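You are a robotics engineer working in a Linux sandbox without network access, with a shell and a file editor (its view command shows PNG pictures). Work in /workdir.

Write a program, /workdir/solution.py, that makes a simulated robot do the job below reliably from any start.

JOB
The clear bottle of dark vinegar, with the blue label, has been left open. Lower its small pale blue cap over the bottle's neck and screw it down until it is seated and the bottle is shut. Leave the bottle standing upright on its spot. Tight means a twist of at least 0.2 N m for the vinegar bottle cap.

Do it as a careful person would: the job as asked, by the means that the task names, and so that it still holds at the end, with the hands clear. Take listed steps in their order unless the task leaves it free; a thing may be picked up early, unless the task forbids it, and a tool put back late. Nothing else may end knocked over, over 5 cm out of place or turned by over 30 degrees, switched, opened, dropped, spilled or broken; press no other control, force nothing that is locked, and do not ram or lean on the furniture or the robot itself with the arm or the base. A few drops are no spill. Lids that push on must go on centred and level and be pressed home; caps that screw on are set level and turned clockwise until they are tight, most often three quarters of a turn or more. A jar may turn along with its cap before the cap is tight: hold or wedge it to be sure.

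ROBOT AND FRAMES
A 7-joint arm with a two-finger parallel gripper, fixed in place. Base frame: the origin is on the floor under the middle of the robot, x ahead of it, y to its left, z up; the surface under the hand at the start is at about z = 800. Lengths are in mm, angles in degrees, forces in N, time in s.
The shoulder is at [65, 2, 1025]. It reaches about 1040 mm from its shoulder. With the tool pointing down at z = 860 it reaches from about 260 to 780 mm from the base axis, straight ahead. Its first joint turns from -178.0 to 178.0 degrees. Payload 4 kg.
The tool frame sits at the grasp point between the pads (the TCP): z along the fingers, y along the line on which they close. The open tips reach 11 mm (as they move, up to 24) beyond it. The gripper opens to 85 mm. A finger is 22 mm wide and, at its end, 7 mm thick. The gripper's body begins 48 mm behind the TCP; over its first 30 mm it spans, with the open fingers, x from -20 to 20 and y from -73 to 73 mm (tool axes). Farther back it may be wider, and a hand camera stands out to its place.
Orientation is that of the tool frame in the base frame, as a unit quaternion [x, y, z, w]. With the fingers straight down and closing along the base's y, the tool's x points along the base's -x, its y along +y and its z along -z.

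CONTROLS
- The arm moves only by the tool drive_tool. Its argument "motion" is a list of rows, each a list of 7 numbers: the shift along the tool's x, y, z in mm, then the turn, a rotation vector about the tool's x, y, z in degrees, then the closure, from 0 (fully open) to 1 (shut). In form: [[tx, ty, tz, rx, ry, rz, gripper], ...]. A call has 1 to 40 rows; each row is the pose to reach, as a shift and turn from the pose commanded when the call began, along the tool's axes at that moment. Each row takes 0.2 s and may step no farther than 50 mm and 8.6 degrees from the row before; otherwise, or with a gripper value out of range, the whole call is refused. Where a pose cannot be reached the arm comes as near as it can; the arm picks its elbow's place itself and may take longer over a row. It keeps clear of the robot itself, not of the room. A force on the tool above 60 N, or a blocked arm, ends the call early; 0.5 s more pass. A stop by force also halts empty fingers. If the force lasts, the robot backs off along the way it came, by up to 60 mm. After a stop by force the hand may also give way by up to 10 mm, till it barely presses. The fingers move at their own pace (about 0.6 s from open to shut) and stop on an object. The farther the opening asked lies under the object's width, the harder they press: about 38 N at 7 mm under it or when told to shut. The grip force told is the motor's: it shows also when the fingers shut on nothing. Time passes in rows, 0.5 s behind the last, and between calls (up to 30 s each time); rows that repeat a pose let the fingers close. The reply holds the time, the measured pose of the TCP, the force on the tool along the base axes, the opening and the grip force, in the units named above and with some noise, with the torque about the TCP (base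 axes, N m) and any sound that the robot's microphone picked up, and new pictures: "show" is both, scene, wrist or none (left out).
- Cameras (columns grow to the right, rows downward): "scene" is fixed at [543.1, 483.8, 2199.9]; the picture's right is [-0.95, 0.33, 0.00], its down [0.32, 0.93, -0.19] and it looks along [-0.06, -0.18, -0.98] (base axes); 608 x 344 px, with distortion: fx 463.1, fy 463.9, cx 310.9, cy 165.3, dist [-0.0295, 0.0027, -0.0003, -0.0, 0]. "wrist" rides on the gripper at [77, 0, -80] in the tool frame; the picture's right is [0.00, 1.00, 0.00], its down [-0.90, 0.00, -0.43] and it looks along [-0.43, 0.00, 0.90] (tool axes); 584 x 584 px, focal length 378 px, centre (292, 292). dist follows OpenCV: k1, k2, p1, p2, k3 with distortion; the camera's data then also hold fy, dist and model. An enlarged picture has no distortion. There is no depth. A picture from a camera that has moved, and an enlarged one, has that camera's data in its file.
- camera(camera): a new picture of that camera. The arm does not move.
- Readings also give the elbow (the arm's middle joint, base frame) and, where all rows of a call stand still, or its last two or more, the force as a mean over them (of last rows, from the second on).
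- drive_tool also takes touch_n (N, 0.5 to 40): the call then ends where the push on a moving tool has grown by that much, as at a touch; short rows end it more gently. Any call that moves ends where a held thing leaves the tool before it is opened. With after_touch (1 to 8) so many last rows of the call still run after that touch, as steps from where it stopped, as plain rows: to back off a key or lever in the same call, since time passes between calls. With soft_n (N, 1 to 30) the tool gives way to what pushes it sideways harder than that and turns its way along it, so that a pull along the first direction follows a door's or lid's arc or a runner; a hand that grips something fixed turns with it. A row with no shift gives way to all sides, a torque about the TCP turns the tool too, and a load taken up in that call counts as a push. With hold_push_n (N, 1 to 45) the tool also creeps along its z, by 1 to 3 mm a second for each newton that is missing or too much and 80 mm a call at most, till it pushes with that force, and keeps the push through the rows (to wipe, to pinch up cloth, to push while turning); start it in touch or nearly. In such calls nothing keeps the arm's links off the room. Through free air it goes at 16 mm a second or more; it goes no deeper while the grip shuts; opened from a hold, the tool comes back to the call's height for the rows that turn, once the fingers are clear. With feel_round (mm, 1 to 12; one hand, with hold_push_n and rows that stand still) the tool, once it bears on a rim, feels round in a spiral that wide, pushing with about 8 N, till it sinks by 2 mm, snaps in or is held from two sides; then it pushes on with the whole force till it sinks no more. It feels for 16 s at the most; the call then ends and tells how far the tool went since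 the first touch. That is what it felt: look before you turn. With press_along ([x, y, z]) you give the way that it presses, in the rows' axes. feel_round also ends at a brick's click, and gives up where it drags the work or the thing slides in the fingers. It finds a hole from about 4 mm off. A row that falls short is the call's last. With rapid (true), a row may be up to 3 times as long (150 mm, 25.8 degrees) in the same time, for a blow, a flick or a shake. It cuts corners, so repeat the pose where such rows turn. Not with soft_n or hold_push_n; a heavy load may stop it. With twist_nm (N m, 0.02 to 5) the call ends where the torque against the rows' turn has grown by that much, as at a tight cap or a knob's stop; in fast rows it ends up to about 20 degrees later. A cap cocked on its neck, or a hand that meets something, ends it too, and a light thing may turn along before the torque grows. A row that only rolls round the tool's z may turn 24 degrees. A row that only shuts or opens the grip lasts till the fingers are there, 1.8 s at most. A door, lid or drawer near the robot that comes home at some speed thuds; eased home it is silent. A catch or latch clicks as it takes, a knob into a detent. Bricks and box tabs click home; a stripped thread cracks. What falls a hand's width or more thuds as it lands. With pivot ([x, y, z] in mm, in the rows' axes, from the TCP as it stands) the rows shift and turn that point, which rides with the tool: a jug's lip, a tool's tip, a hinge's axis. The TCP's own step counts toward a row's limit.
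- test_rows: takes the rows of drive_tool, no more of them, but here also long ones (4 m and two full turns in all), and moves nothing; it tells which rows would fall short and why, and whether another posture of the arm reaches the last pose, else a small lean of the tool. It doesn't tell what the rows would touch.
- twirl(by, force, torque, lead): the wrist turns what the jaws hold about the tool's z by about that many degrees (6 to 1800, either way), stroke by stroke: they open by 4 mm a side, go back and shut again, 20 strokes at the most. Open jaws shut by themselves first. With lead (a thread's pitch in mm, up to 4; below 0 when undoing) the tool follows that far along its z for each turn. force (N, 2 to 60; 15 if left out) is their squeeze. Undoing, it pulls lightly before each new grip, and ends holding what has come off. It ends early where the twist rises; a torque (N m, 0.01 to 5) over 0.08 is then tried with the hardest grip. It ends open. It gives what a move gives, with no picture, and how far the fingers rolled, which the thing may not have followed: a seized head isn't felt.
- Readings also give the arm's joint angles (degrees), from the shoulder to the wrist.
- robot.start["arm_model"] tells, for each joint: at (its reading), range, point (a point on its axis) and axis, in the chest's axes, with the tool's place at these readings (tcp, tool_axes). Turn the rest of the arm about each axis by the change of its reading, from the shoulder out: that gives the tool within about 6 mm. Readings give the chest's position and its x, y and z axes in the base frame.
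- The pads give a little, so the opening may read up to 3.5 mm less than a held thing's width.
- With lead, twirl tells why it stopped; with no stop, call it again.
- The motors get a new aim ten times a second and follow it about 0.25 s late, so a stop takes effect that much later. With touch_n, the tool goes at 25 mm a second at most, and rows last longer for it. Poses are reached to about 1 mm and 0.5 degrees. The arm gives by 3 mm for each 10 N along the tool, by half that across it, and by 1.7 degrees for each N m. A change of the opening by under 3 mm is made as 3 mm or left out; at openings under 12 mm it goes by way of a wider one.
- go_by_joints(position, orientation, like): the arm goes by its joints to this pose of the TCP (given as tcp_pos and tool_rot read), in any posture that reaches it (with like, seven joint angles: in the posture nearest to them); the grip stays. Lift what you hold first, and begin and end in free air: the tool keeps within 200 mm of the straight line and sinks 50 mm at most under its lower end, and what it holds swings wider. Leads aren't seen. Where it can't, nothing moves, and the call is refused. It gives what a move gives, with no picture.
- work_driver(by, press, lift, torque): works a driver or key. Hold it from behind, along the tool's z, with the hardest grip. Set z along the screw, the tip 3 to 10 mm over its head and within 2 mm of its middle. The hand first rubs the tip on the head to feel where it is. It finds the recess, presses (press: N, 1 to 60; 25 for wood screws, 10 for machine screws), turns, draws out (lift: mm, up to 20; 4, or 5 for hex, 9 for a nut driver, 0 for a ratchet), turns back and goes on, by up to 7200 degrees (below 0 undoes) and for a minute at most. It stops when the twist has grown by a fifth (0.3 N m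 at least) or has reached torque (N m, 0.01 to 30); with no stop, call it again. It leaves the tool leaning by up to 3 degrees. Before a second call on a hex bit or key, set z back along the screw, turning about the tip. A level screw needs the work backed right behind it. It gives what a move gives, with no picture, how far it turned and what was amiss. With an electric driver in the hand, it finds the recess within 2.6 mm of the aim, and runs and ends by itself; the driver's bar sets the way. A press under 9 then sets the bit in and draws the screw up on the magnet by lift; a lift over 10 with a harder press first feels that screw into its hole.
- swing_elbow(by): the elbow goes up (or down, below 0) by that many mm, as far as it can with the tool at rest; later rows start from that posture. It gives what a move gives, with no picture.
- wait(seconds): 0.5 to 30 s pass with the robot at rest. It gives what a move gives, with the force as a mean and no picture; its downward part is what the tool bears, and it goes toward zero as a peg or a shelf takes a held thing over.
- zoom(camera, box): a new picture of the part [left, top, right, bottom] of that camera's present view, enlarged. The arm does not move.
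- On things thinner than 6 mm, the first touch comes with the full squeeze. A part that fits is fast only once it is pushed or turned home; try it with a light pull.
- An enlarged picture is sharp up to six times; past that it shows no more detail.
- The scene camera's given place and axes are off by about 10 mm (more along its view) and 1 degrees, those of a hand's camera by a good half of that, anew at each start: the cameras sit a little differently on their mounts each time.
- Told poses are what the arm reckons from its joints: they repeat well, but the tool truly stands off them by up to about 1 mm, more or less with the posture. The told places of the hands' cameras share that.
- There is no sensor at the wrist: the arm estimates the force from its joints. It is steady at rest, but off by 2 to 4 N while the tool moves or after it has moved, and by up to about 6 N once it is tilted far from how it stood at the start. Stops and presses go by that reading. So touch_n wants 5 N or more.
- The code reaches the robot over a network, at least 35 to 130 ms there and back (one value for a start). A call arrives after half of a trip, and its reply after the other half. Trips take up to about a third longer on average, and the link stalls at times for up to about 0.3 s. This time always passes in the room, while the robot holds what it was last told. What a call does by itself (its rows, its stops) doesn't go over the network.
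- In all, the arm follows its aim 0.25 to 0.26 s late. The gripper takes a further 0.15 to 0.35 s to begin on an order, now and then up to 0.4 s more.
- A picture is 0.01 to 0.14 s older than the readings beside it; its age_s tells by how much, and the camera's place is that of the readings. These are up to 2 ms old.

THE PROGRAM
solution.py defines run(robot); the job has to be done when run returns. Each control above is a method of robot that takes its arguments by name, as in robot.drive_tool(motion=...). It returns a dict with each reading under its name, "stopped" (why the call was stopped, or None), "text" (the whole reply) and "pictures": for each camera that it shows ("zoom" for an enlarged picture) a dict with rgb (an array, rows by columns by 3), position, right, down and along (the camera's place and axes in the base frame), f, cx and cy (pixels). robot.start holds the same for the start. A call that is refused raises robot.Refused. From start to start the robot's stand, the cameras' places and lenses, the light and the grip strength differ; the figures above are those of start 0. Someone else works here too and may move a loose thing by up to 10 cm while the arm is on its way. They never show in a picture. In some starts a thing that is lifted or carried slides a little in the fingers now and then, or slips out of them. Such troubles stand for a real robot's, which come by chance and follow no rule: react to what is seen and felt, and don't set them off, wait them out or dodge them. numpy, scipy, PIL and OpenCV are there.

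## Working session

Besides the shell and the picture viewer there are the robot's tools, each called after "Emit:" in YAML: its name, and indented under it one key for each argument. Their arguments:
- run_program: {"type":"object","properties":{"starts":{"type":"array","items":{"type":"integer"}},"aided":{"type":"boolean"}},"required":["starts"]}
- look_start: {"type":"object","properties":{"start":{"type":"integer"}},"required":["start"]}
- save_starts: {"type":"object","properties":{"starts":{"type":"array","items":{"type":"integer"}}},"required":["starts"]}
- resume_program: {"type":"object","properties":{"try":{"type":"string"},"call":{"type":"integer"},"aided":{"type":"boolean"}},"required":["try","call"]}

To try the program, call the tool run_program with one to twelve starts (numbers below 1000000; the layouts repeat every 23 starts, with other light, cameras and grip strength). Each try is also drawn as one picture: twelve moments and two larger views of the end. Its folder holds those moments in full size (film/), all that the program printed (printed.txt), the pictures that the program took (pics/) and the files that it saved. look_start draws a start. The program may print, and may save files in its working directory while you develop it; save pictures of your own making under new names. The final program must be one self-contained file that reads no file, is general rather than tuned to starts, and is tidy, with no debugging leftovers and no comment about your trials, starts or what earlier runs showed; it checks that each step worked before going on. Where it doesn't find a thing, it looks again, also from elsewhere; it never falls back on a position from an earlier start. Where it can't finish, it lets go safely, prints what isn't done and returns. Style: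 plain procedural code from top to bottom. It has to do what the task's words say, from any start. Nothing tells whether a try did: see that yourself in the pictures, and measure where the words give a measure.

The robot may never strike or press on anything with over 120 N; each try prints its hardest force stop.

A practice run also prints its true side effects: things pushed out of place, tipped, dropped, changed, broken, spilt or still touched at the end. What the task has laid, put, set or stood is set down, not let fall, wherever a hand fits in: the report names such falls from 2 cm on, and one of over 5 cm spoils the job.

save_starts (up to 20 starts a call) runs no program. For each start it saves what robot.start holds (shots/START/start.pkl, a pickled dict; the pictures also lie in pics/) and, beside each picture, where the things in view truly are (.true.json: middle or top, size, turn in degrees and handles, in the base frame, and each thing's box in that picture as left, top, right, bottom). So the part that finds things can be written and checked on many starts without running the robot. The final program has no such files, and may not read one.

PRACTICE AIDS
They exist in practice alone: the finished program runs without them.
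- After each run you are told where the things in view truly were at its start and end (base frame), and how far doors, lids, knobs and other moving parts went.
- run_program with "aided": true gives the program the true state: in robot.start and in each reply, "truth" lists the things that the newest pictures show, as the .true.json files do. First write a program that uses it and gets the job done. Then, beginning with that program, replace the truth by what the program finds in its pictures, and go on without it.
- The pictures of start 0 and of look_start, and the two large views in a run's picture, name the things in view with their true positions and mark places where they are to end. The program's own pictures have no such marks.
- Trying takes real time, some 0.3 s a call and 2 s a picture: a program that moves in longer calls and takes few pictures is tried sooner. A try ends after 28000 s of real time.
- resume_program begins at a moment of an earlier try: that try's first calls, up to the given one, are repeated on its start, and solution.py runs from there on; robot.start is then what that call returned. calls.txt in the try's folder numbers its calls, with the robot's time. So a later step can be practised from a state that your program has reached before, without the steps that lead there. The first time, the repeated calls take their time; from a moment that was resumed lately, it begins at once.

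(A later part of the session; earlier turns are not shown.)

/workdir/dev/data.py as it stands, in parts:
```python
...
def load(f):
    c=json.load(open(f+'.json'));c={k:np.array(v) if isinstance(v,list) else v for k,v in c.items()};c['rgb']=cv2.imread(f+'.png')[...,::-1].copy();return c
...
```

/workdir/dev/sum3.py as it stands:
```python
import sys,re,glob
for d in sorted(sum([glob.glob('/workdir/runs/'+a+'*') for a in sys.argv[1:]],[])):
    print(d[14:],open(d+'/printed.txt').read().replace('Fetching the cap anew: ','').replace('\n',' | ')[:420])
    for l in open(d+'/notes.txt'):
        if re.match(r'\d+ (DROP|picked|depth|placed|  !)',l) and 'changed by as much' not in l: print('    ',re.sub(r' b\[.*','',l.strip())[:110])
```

Emit:
run_program:
  starts: [6,7,8,9,10,11]
  aided: true

```text
start 6: the program ran to its end; ended at 609 s after 228 calls; force stops 0; side effects: vinegar/cap tipped; picture: runs/036_start6/film.png
truly, at the start (base frame, mm): vinegar bottle middle [628.0, 549.0, 899.0], turned -31.0 degrees; glass wok lid middle [260.0, 303.0, 839.0], turned -45.0 degrees; pink dish rag middle [220.0, 731.0, 1063.0], its own corners [[208.0, 776.0, 990.0], [201.0, 721.0, 990.0], [219.0, 680.0, 1003.0], [239.0, 759.0, 989.0]], 21% lying open; bamboo chopping board middle [430.0, 212.0, 809.0], turned -45.0 degrees; vinegar bottle cap middle [452.0, 142.0, 831.0], turned -45.0 degrees; lettuce leaf middle [246.0, 504.0, 714.0], turned -177.0 degrees; small rice bowl middle [513.0, 374.0, 828.0], turned -65.0 degrees; piece of raw pork middle [515.0, 377.0, 824.0]
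truly, at the end (base frame, mm): vinegar bottle middle [628.0, 549.0, 899.0], turned -31.0 degrees; vinegar bottle cap middle [486.0, 392.0, 850.0], turned -121.0 degrees; piece of raw pork middle [515.0, 377.0, 824.0]; small rice bowl middle [512.0, 374.0, 828.0], turned -65.0 degrees; oil jug lid middle [496.0, 647.0, 962.0], turned to -0.0 degrees (shut 0.0, open 85.0); salt jar lid middle [559.0, 589.0, 896.0], turned to -0.0 degrees (shut 0.0, open 85.0); large soup bowl middle [659.0, 414.0, 855.0], turned 105.0 degrees; leek middle [548.0, 246.0, 829.0], turned -45.0 degrees; white china plate middle [661.0, 416.0, 823.0], turned -41.0 degrees; scrap of leek skin middle [588.0, 490.0, 801.0], turned 15.0 degrees; glass salt jar middle [547.0, 589.0, 845.0], turned -179.0 degrees; white china plate middle [663.0, 417.0, 817.0], turned 55.0 degrees; steel plate middle [665.0, 419.0, 812.0], turned -45.0 degrees; glass oil jug middle [486.0, 643.0, 877.0], turned -160.0 degrees; bamboo chopping board middle [430.0, 212.0, 809.0], turned -45.0 degrees; glass wok lid middle [260.0, 303.0, 839.0], turned -45.0 degrees
truly, parts that move: oil jug lid turns from 0 (shut) to 85 (open) degrees: -0 at the start, -0 to -0 on the way, -0 at the end; salt jar lid turns from 0 (shut) to 85 (open) degrees: -0 at the start, -0 to -0 on the way, -0 at the end; kitchen scale tare button slides from 0 (shut) to 2 (open) mm: -0 at the start, -0 to -0 on the way, -0 at the end; top drawer slides from 0 (shut) to 475 (open) mm: 0 at the start, 0 to 0 on the way, 0 at the end; sugar jar lid turns from 0 (shut) to 85 (open) degrees: -0 at the start, -0 to -0 on the way, -0 at the end; dish soap pump slides from 0 (shut) to 16 (open) mm: -0 at the start, -0 to -0 on the way, -0 at the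 end
Fetching the cap anew: dropped for practice.
Fetching the cap anew: the cap cannot be made out from this side.
Fetching the cap anew: the cap cannot be made out from this side.
Fetching the cap anew: the cap cannot be made out from this side.
Fetching the cap anew: the cap is no longer where it was seen.
Fetching the cap anew: the cap is no longer where it was seen.
Not done: the cap is not on the bottle, because the cap cannot be made out from this side.

start 7: the program ran to its end; ended at 233 s after 117 calls; force stops 0; side effects: leek tipped; leek was pushed out of place; picture: runs/036_start7/film.png
truly, at the start (base frame, mm): vinegar bottle middle [557.0, 619.0, 899.0], turned -31.0 degrees; vinegar bottle cap middle [382.0, 212.0, 831.0], turned -45.0 degrees; leek middle [477.0, 316.0, 829.0], turned -45.0 degrees; bamboo chopping board middle [359.0, 282.0, 809.0], turned -45.0 degrees; scrap of leek skin middle [259.0, 151.0, 801.0], turned -40.0 degrees
truly, at the end (base frame, mm): vinegar bottle middle [557.0, 620.0, 899.0], turned -31.0 degrees; vinegar bottle cap middle [557.0, 620.0, 993.0], turned -30.0 degrees; salt jar lid middle [488.0, 659.0, 896.0], turned to -0.0 degrees (shut 0.0, open 85.0); oil jug lid middle [426.0, 717.0, 962.0], turned to -0.0 degrees (shut 0.0, open 85.0); glass salt jar middle [477.0, 659.0, 845.0], turned -179.0 degrees; large soup bowl middle [589.0, 485.0, 855.0], turned 105.0 degrees; glass oil jug middle [415.0, 714.0, 877.0], turned -160.0 degrees; white china plate middle [590.0, 487.0, 823.0], turned -41.0 degrees; white china plate middle [593.0, 488.0, 817.0], turned 55.0 degrees; steel plate middle [594.0, 489.0, 812.0], turned -45.0 degrees; piece of raw pork middle [444.0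, 448.0, 824.0]; small rice bowl middle [443.0, 445.0, 828.0], turned -65.0 degrees; sugar jar lid middle [360.0, 793.0, 896.0], turned to -0.0 degrees (shut 0.0, open 85.0); glass sugar jar middle [349.0, 790.0, 845.0], turned -167.0 degrees; dish soap pump middle [301.0, 842.0, 1042.0], slid to -0.0 (shut 0.0, open 16.0); leek middle [480.0, 318.0, 828.0], turned -45.0 degrees
truly, parts that move: salt jar lid turns from 0 (shut) to 85 (open) degrees: -0 at the start, -0 to -0 on the way, -0 at the end; oil jug lid turns from 0 (shut) to 85 (open) degrees: -0 at the start, -0 to -0 on the way, -0 at the end; kitchen scale tare button slides from 0 (shut) to 2 (open) mm: -0 at the start, -0 to -0 on the way, -0 at the end; sugar jar lid turns from 0 (shut) to 85 (open) degrees: -0 at the start, -0 to -0 on the way, -0 at the end; dish soap pump slides from 0 (shut) to 16 (open) mm: -0 at the start, -0 to -0 on the way, -0 at the end
Fetching the cap anew: dropped for practice.
Fetching the cap anew: the cap cannot be made out from this side.
Not done: the cap is not screwed down, because dev.

start 8: the program ran to its end; ended at 320 s after 120 calls; force stops 0; side effects: vinegar/cap tipped; picture: runs/036_start8/film.png
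truly, at the start (base frame, mm): vinegar bottle middle [593.0, 584.0, 899.0], turned -31.0 degrees; vinegar bottle cap middle [417.0, 177.0, 831.0], turned -45.0 degrees; bamboo chopping board middle [394.0, 247.0, 809.0], turned -45.0 degrees; leek middle [512.0, 281.0, 829.0], turned -45.0 degrees; glass wok lid middle [224.0, 338.0, 839.0], turned -45.0 degrees; scrap of leek skin middle [294.0, 116.0, 801.0], turned -40.0 degrees; small rice bowl middle [478.0, 410.0, 828.0], turned -65.0 degrees; piece of raw pork middle [480.0, 413.0, 824.0]
truly, at the end (base frame, mm): vinegar bottle middle [593.0, 584.0, 899.0], turned -31.0 degrees; vinegar bottle cap middle [478.0, 444.0, 855.0], turned 107.0 degrees; salt jar lid middle [524.0, 624.0, 896.0], turned to -0.0 degrees (shut 0.0, open 85.0); oil jug lid middle [461.0, 682.0, 962.0], turned to -0.0 degrees (shut 0.0, open 85.0); piece of raw pork middle [480.0, 413.0, 824.0]; small rice bowl middle [478.0, 410.0, 828.0], turned -65.0 degrees; large soup bowl middle [624.0, 449.0, 855.0], turned 105.0 degrees; white china plate middle [626.0, 451.0, 823.0], turned -41.0 degrees; glass salt jar middle [512.0, 624.0, 845.0], turned -179.0 degrees; white china plate middle [628.0, 452.0, 817.0], turned 55.0 degrees; steel plate middle [629.0, 454.0, 812.0], turned -45.0 degrees; glass oil jug middle [451.0, 678.0, 877.0], turned -160.0 degrees; leek middle [512.0, 281.0, 829.0], turned -45.0 degrees; bamboo chopping board middle [394.0, 247.0, 809.0], turned -45.0 degrees; sugar jar lid middle [396.0, 757.0, 896.0], turned to -0.0 degrees (shut 0.0, open 85.0); glass wok lid middle [224.0, 338.0, 839.0], turned -45.0 degrees
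truly, parts that move: salt jar lid turns from 0 (shut) to 85 (open) degrees: -0 at the start, -0 to -0 on the way, -0 at the end; oil jug lid turns from 0 (shut) to 85 (open) degrees: -0 at the start, -0 to -0 on the way, -0 at the end; sugar jar lid turns from 0 (shut) to 85 (open) degrees: -0 at the start, -0 to -0 on the way, -0 at the end
Fetching the cap anew: dropped for practice.
Fetching the cap anew: the cap cannot be made out from this side.
Fetching the cap anew: the cap is no longer where it was seen.
Fetching the cap anew: the cap is no longer where it was seen.
Fetching the cap anew: the cap is no longer where it was seen.
Fetching the cap anew: the cap is no longer where it was seen.
Not done: the cap is not on the bottle, because the cap is no longer where it was seen.

start 9: the program ran to its end; ended at 126 s after 66 calls; force stops 0; side effects: none; picture: runs/036_start9/film.png
truly, at the start (base frame, mm): vinegar bottle middle [628.0, 548.0, 899.0], turned -31.0 degrees; glass wok lid middle [260.0, 303.0, 839.0], turned -45.0 degrees; vinegar bottle cap middle [453.0, 141.0, 831.0], turned -45.0 degrees; bamboo chopping board middle [430.0, 211.0, 809.0], turned -45.0 degrees
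truly, at the end (base frame, mm): vinegar bottle middle [628.0, 550.0, 899.0], turned -31.0 degrees; vinegar bottle cap middle [628.0, 550.0, 993.0], turned 79.0 degrees; salt jar lid middle [559.0, 589.0, 896.0], turned to -0.0 degrees (shut 0.0, open 85.0); oil jug lid middle [497.0, 646.0, 962.0], turned to -0.0 degrees (shut 0.0, open 85.0); glass salt jar middle [548.0, 588.0, 845.0], turned -179.0 degrees; large soup bowl middle [660.0, 414.0, 855.0], turned 105.0 degrees; glass oil jug middle [486.0, 643.0, 877.0], turned -160.0 degrees; white china plate middle [661.0, 416.0, 823.0], turned -41.0 degrees; white china plate middle [664.0, 417.0, 817.0], turned 55.0 degrees; steel plate middle [665.0, 418.0, 812.0], turned -45.0 degrees; piece of raw pork middle [515.0, 377.0, 824.0]; small rice bowl middle [513.0, 374.0, 828.0], turned -65.0 degrees; sugar jar lid middle [431.0, 722.0, 896.0], turned to -0.0 degrees (shut 0.0, open 85.0); glass sugar jar middle [420.0, 719.0, 845.0], turned -167.0 degrees; dish soap pump middle [372.0, 772.0, 1042.0], slid to -0.0 (shut 0.0, open 16.0); leek middle [548.0, 245.0, 829.0], turned -45.0 degrees
truly, parts that move: oil jug lid turns from 0 (shut) to 85 (open) degrees: -0 at the start, -0 to -0 on the way, -0 at the end; salt jar lid turns from 0 (shut) to 85 (open) degrees: -0 at the start, -0 to -0 on the way, -0 at the end; sugar jar lid turns from 0 (shut) to 85 (open) degrees: -0 at the start, -0 to -0 on the way, -0 at the end; dish soap pump slides from 0 (shut) to 16 (open) mm: -0 at the start, -0 to -0 on the way, -0 at the end
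Fetching the cap anew: dropped for practice.
Not done: the cap is not screwed down, because dev.

start 10: the program ran to its end; ended at 258 s after 120 calls; force stops 0; side effects: leek tipped; leek was pushed out of place; picture: runs/036_start10/film.png
truly, at the start (base frame, mm): vinegar bottle middle [557.0, 619.0, 899.0], turned -31.0 degrees; vinegar bottle cap middle [382.0, 212.0, 831.0], turned -45.0 degrees; bamboo chopping board middle [359.0, 282.0, 809.0], turned -45.0 degrees; glass wok lid middle [189.0, 374.0, 839.0], turned -45.0 degrees; leek middle [477.0, 316.0, 829.0], turned -45.0 degrees; small rice bowl middle [442.0, 445.0, 828.0], turned -65.0 degrees; piece of raw pork middle [444.0, 448.0, 824.0]; scrap of leek skin middle [259.0, 151.0, 801.0], turned -40.0 degrees; large soup bowl middle [589.0, 485.0, 855.0], turned 105.0 degrees; white china plate middle [590.0, 487.0, 823.0], turned -41.0 degrees; white china plate middle [593.0, 488.0, 817.0], turned 55.0 degrees; steel plate middle [594.0, 489.0, 812.0], turned -45.0 degrees; salt jar lid middle [488.0, 659.0, 896.0], turned to -0.0 degrees (shut 0.0, open 85.0); oil jug lid middle [426.0, 717.0, 962.0], turned to -0.0 degrees (shut 0.0, open 85.0)
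truly, at the end (base frame, mm): vinegar bottle middle [557.0, 620.0, 899.0], turned -31.0 degrees; vinegar bottle cap middle [557.0, 620.0, 993.0], turned -62.0 degrees; salt jar lid middle [488.0, 659.0, 896.0], turned to -0.0 degrees (shut 0.0, open 85.0); oil jug lid middle [426.0, 717.0, 962.0], turned to -0.0 degrees (shut 0.0, open 85.0); glass salt jar middle [477.0, 659.0, 845.0], turned -179.0 degrees; large soup bowl middle [589.0, 485.0, 855.0], turned 105.0 degrees; glass oil jug middle [415.0, 714.0, 877.0], turned -160.0 degrees; white china plate middle [590.0, 487.0, 823.0], turned -41.0 degrees; white china plate middle [593.0, 488.0, 817.0], turned 55.0 degrees; steel plate middle [594.0, 489.0, 812.0], turned -45.0 degrees; piece of raw pork middle [445.0, 448.0, 824.0]; small rice bowl middle [443.0, 445.0, 828.0], turned -65.0 degrees; sugar jar lid middle [360.0, 793.0, 896.0], turned to -0.0 degrees (shut 0.0, open 85.0); glass sugar jar middle [349.0, 790.0, 845.0], turned -167.0 degrees; dish soap pump middle [301.0, 842.0, 1042.0], slid to -0.0 (shut 0.0, open 16.0); leek middle [476.0, 315.0, 828.0], turned -48.0 degrees
truly, parts that move: salt jar lid turns from 0 (shut) to 85 (open) degrees: -0 at the start, -0 to -0 on the way, -0 at the end; oil jug lid turns from 0 (shut) to 85 (open) degrees: -0 at the start, -0 to -0 on the way, -0 at the end; kitchen scale tare button slides from 0 (shut) to 2 (open) mm: -0 at the start, -0 to -0 on the way, -0 at the end; sugar jar lid turns from 0 (shut) to 85 (open) degrees: -0 at the start, -0 to -0 on the way, -0 at the end; dish soap pump slides from 0 (shut) to 16 (open) mm: -0 at the start, -0 to -0 on the way, -0 at the end
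Fetching the cap anew: dropped for practice.
Fetching the cap anew: the cap cannot be made out from this side.
Not done: the cap is not screwed down, because dev.

start 11: the program ran to its end; ended at 526 s after 207 calls; force stops 0; side effects: vinegar/cap tipped; picture: runs/036_start11/film.png
truly, at the start (base frame, mm): vinegar bottle middle [593.0, 584.0, 899.0], turned -31.0 degrees; glass wok lid middle [224.0, 338.0, 839.0], turned -45.0 degrees; bamboo chopping board middle [394.0, 247.0, 809.0], turned -45.0 degrees; small rice bowl middle [478.0, 410.0, 828.0], turned -65.0 degrees; piece of raw pork middle [480.0, 413.0, 824.0]; vinegar bottle cap middle [417.0, 177.0, 831.0], turned -45.0 degrees; leek middle [512.0, 281.0, 829.0], turned -45.0 degrees; scrap of leek skin middle [294.0, 116.0, 801.0], turned -40.0 degrees; oil jug lid middle [461.0, 682.0, 962.0], turned to -0.0 degrees (shut 0.0, open 85.0); salt jar lid middle [524.0, 624.0, 896.0], turned to -0.0 degrees (shut 0.0, open 85.0); large soup bowl middle [624.0, 449.0, 855.0], turned 105.0 degrees; pink dish rag middle [185.0, 767.0, 1063.0], its own corners [[172.0, 812.0, 990.0], [166.0, 756.0, 990.0], [184.0, 716.0, 1003.0], [204.0, 794.0, 989.0]], 21% lying open; glass oil jug middle [451.0, 678.0, 877.0], turned -160.0 degrees; glass salt jar middle [512.0, 624.0, 845.0], turned -179.0 degrees; lettuce leaf middle [210.0, 540.0, 714.0], turned -177.0 degrees; white china plate middle [626.0, 451.0, 823.0], turned -41.0 degrees
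truly, at the end (base frame, mm): vinegar bottle middle [593.0, 584.0, 899.0], turned -31.0 degrees; vinegar bottle cap middle [462.0, 395.0, 848.0], turned -111.0 degrees; piece of raw pork middle [480.0, 428.0, 824.0]; small rice bowl middle [478.0, 425.0, 828.0], turned -50.0 degrees; large soup bowl middle [624.0, 449.0, 855.0], turned 105.0 degrees; leek middle [512.0, 281.0, 829.0], turned -45.0 degrees; salt jar lid middle [524.0, 624.0, 896.0], turned to -0.0 degrees (shut 0.0, open 85.0); oil jug lid middle [461.0, 682.0, 962.0], turned to -0.0 degrees (shut 0.0, open 85.0); white china plate middle [626.0, 451.0, 823.0], turned -41.0 degrees; bamboo chopping board middle [394.0, 247.0, 809.0], turned -45.0 degrees; white china plate middle [628.0, 452.0, 817.0], turned 55.0 degrees; steel plate middle [629.0, 454.0, 812.0], turned -45.0 degrees; glass salt jar middle [512.0, 624.0, 845.0], turned -179.0 degrees; glass wok lid middle [224.0, 338.0, 839.0], turned -45.0 degrees; glass oil jug middle [451.0, 678.0, 877.0], turned -160.0 degrees; sugar jar lid middle [396.0, 757.0, 896.0], turned to -0.0 degrees (shut 0.0, open 85.0)
truly, parts that move: oil jug lid turns from 0 (shut) to 85 (open) degrees: -0 at the start, -0 to -0 on the way, -0 at the end; salt jar lid turns from 0 (shut) to 85 (open) degrees: -0 at the start, -0 to -0 on the way, -0 at the end; sugar jar lid turns from 0 (shut) to 85 (open) degrees: -0 at the start, -0 to -0 on the way, -0 at the end
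Fetching the cap anew: dropped for practice.
Fetching the cap anew: the cap cannot be made out from this side.
Fetching the cap anew: the cap cannot be made out from this side.
Fetching the cap anew: the cap cannot be made out from this side.
Fetching the cap anew: the fingers have caught something besides the cap.
Fetching the cap anew: the arm was stopped on its way (stopped in row 6: the force on the tool changed by as much as was asked; the commanded pose now lies on the row's line, as far along as the tool got).
Not done: the cap is not on the bottle, because the fingers have caught something besides the cap.
```

```bash
cd /workdir; cp dev/final_030.py solution.py; python3 dev/sum3.py 036 | grep -v "^036" | cut -c1-130; python3 - <<'EOF'
import glob,pickle,numpy as np,os
n=0
for f in sorted(glob.glob('runs/*/log.pkl')):
    try: L=pickle.load(open(f,'rb'))
    except Exception as e: continue
    for i,e in enumerate(L):
        r=e[2]
        if isinstance(r,dict) and r.get('stopped') and 'left the tool' in r['stopped']:
            # find the grip before
            j=i-1
            while j>0 and not ('opening' in L[j][2] and L[j][2]['opening']>45): j-=1
            g=[x[2] for x in L[j+1:i+1] if 'tcp_pos' in x[2]]
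            print(f[5:-8],i+1,r['stopped'][:18],'grip at',g[0]['tcp_pos'],'t%.1f'%g[0]['clock'],'lost at',r['tcp_pos'],'t%.1f'%r['clock'],'grip N',g[0]['gripper_force'])
EOF
```

```text
     18 picked az -256.65 29.8 tilt 39.54 c[381 212 832 y-44 t0]
     23 DROP c[637 219 817 y-49 t90]
     83 picked az -229.12 29.8 tilt -76.13 c[636 218 819 y-40 t92]
     104 picked az -256.86 30.1 tilt 39.08 c[382 212 836 y12 t90]
     117 depth 18.78 az 86.16 c[558 619 993 y-62 t0]
     120 placed [-0.38  0.73 -4.9 ] c[557 620 993 y-62 t0]
     19 picked az -263.61 44.9 tilt 38.68 c[418 177 832 y-45 t0]
     24 DROP c[449 398 847 y-121 t155]
     19 picked az 89.92 28.8 tilt 38.12 c[452 142 832 y-45 t0]
     24 DROP c[486 390 851 y-123 t150]
     22 picked az -256.74 20.8 tilt 39.51 c[382 212 832 y-45 t0]
     27 DROP c[670 203 813 y-64 t0]
     77 picked az 53.14 20.4 tilt 4.64 c[671 203 814 y-64 t1]
     98 picked az -256.74 20.6 tilt 39.31 c[383 212 832 y-13 t0]
     114 depth 18.79 az 86.17 c[557 620 993 y-30 t0]
     117 placed [-0.23  0.94 -5.47] c[557 620 993 y-30 t0]
     20 picked az -263.63 32.9 tilt 38.67 c[418 177 832 y-45 t0]
     25 DROP c[478 444 855 y107 t156]
     19 picked az 89.86 37.3 tilt 38.8 c[453 141 832 y-45 t0]
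     24 DROP c[435 173 835 y-160 t90]
     51 picked az -249.39 36.9 tilt 38.8 c[436 174 836 y-158 t90]
     63 depth 18.91 az 78.96 c[628 548 993 y79 t1]
     66 placed [-0.22  1.48 -5.27] c[628 550 993 y79 t0]
017_start1 96 stopped in row 6:  grip at [561.7, 610.0, 1039.8] t249.2 lost at [564.9, 612.0, 1035.1] t281.5 grip N 0.0
020_start14 36 stopped in row 5:  grip at [554.7, 609.6, 1039.7] t239.0 lost at [552.8, 611.1, 1033.1] t248.6 grip N 0.1
020_start14 48 stopped in row 5:  grip at [554.4, 609.0, 1038.9] t256.4 lost at [552.3, 610.9, 1033.0] t268.4 grip N 0.0
021_start1 9 stopped in row 5:  grip at [556.3, 609.2, 1039.0] t169.2 lost at [554.3, 610.5, 1032.8] t180.6 grip N 0.0
023_start40 136 stopped in row 5:  grip at [593.1, 575.0, 1039.5] t231.8 lost at [590.7, 576.3, 1034.2] t245.9 grip N 0.0
023_start40 150 stopped in row 5:  grip at [593.3, 574.9, 1038.9] t252.9 lost at [591.6, 576.2, 1032.6] t267.1 grip N 0.1
023_start42 124 stopped in row 5:  grip at [593.6, 577.0, 1038.5] t206.4 lost at [590.5, 578.8, 1031.3] t215.8 grip N 0.2
023_start42 147 stopped in row 5:  grip at [593.5, 578.2, 1037.4] t241.9 lost at [589.4, 579.0, 1032.2] t254.4 grip N 0.1
023_start44 127 stopped in row 5:  grip at [593.2, 577.0, 1039.0] t214.0 lost at [591.2, 578.2, 1032.3] t229.1 grip N 0.1
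023_start46 118 stopped in row 5:  grip at [629.4, 543.7, 1037.8] t197.4 lost at [627.6, 544.8, 1031.1] t209.2 grip N 0.1
023_start47 144 stopped in row 5:  grip at [559.4, 609.6, 1039.9] t246.8 lost at [557.5, 611.1, 1033.1] t256.4 grip N 0.2
023_start49 118 stopped in row 5:  grip at [628.3, 539.3, 1039.3] t194.5 lost at [625.4, 540.0, 1033.0] t207.6 grip N 0.0
023_start51 117 stopped in row 5:  grip at [595.2, 573.8, 1039.0] t196.0 lost at [591.8, 574.8, 1032.9] t206.2 grip N 0.1
024_start56 21 stopped in row 3:  grip at [383.5, 204.3, 846.5] t40.0 lost at [383.6, 204.7, 987.1] t43.1 grip N 23.1
025_start4 19 stopped in row 6:  grip at [384.5, 203.6, 847.3] t46.3 lost at [382.9, 204.1, 908.1] t47.9 grip N 38.0
026_start2 20 stopped in row 4:  grip at [417.5, 168.8, 847.5] t43.0 lost at [418.5, 169.4, 907.9] t44.3 grip N 36.0
027_start56 17 stopped in row 5:  grip at [367.5, 287.1, 847.1] t68.2 lost at [381.3, 210.4, 1010.8] t75.3 grip N 23.6
027_start56 178 stopped in row 5:  grip at [556.9, 612.4, 1037.7] t373.2 lost at [555.2, 614.4, 1032.7] t384.1 grip N 0.0
028_start9 21 stopped in row 6:  grip at [453.3, 134.1, 847.1] t54.2 lost at [453.3, 134.4, 908.2] t55.6 grip N 37.3
029_start57 20 stopped in row 6:  grip at [418.8, 169.7, 847.7] t36.5 lost at [418.5, 169.9, 907.5] t38.0 grip N 20.5
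029_start58 119 stopped in row 5:  grip at [560.2, 610.1, 1039.1] t194.1 lost at [557.4, 612.0, 1033.5] t207.4 grip N 0.1
029_start58 159 stopped in row 5:  grip at [559.9, 610.4, 1038.8] t256.2 lost at [557.7, 612.0, 1033.2] t271.9 grip N 0.0
029_start61 113 stopped in row 5:  grip at [592.9, 578.3, 1037.7] t188.8 lost at [589.7, 580.1, 1032.1] t199.6 grip N 0.3
029_start62 132 stopped in row 5:  grip at [559.4, 611.8, 1038.5] t218.3 lost at [557.1, 612.0, 1031.9] t230.1 grip N 0.0
029_start63 142 stopped in row 5:  grip at [595.1, 577.6, 1038.0] t225.0 lost at [592.8, 579.5, 1032.6] t240.1 grip N 0.0
029_start64 116 stopped in row 5:  grip at [554.8, 611.4, 1037.7] t188.4 lost at [552.7, 613.8, 1031.8] t201.3 grip N 0.0
029_start67 115 stopped in row 5:  grip at [591.5, 577.8, 1038.8] t192.3 lost at [589.3, 579.8, 1032.7] t201.8 grip N 0.1
```

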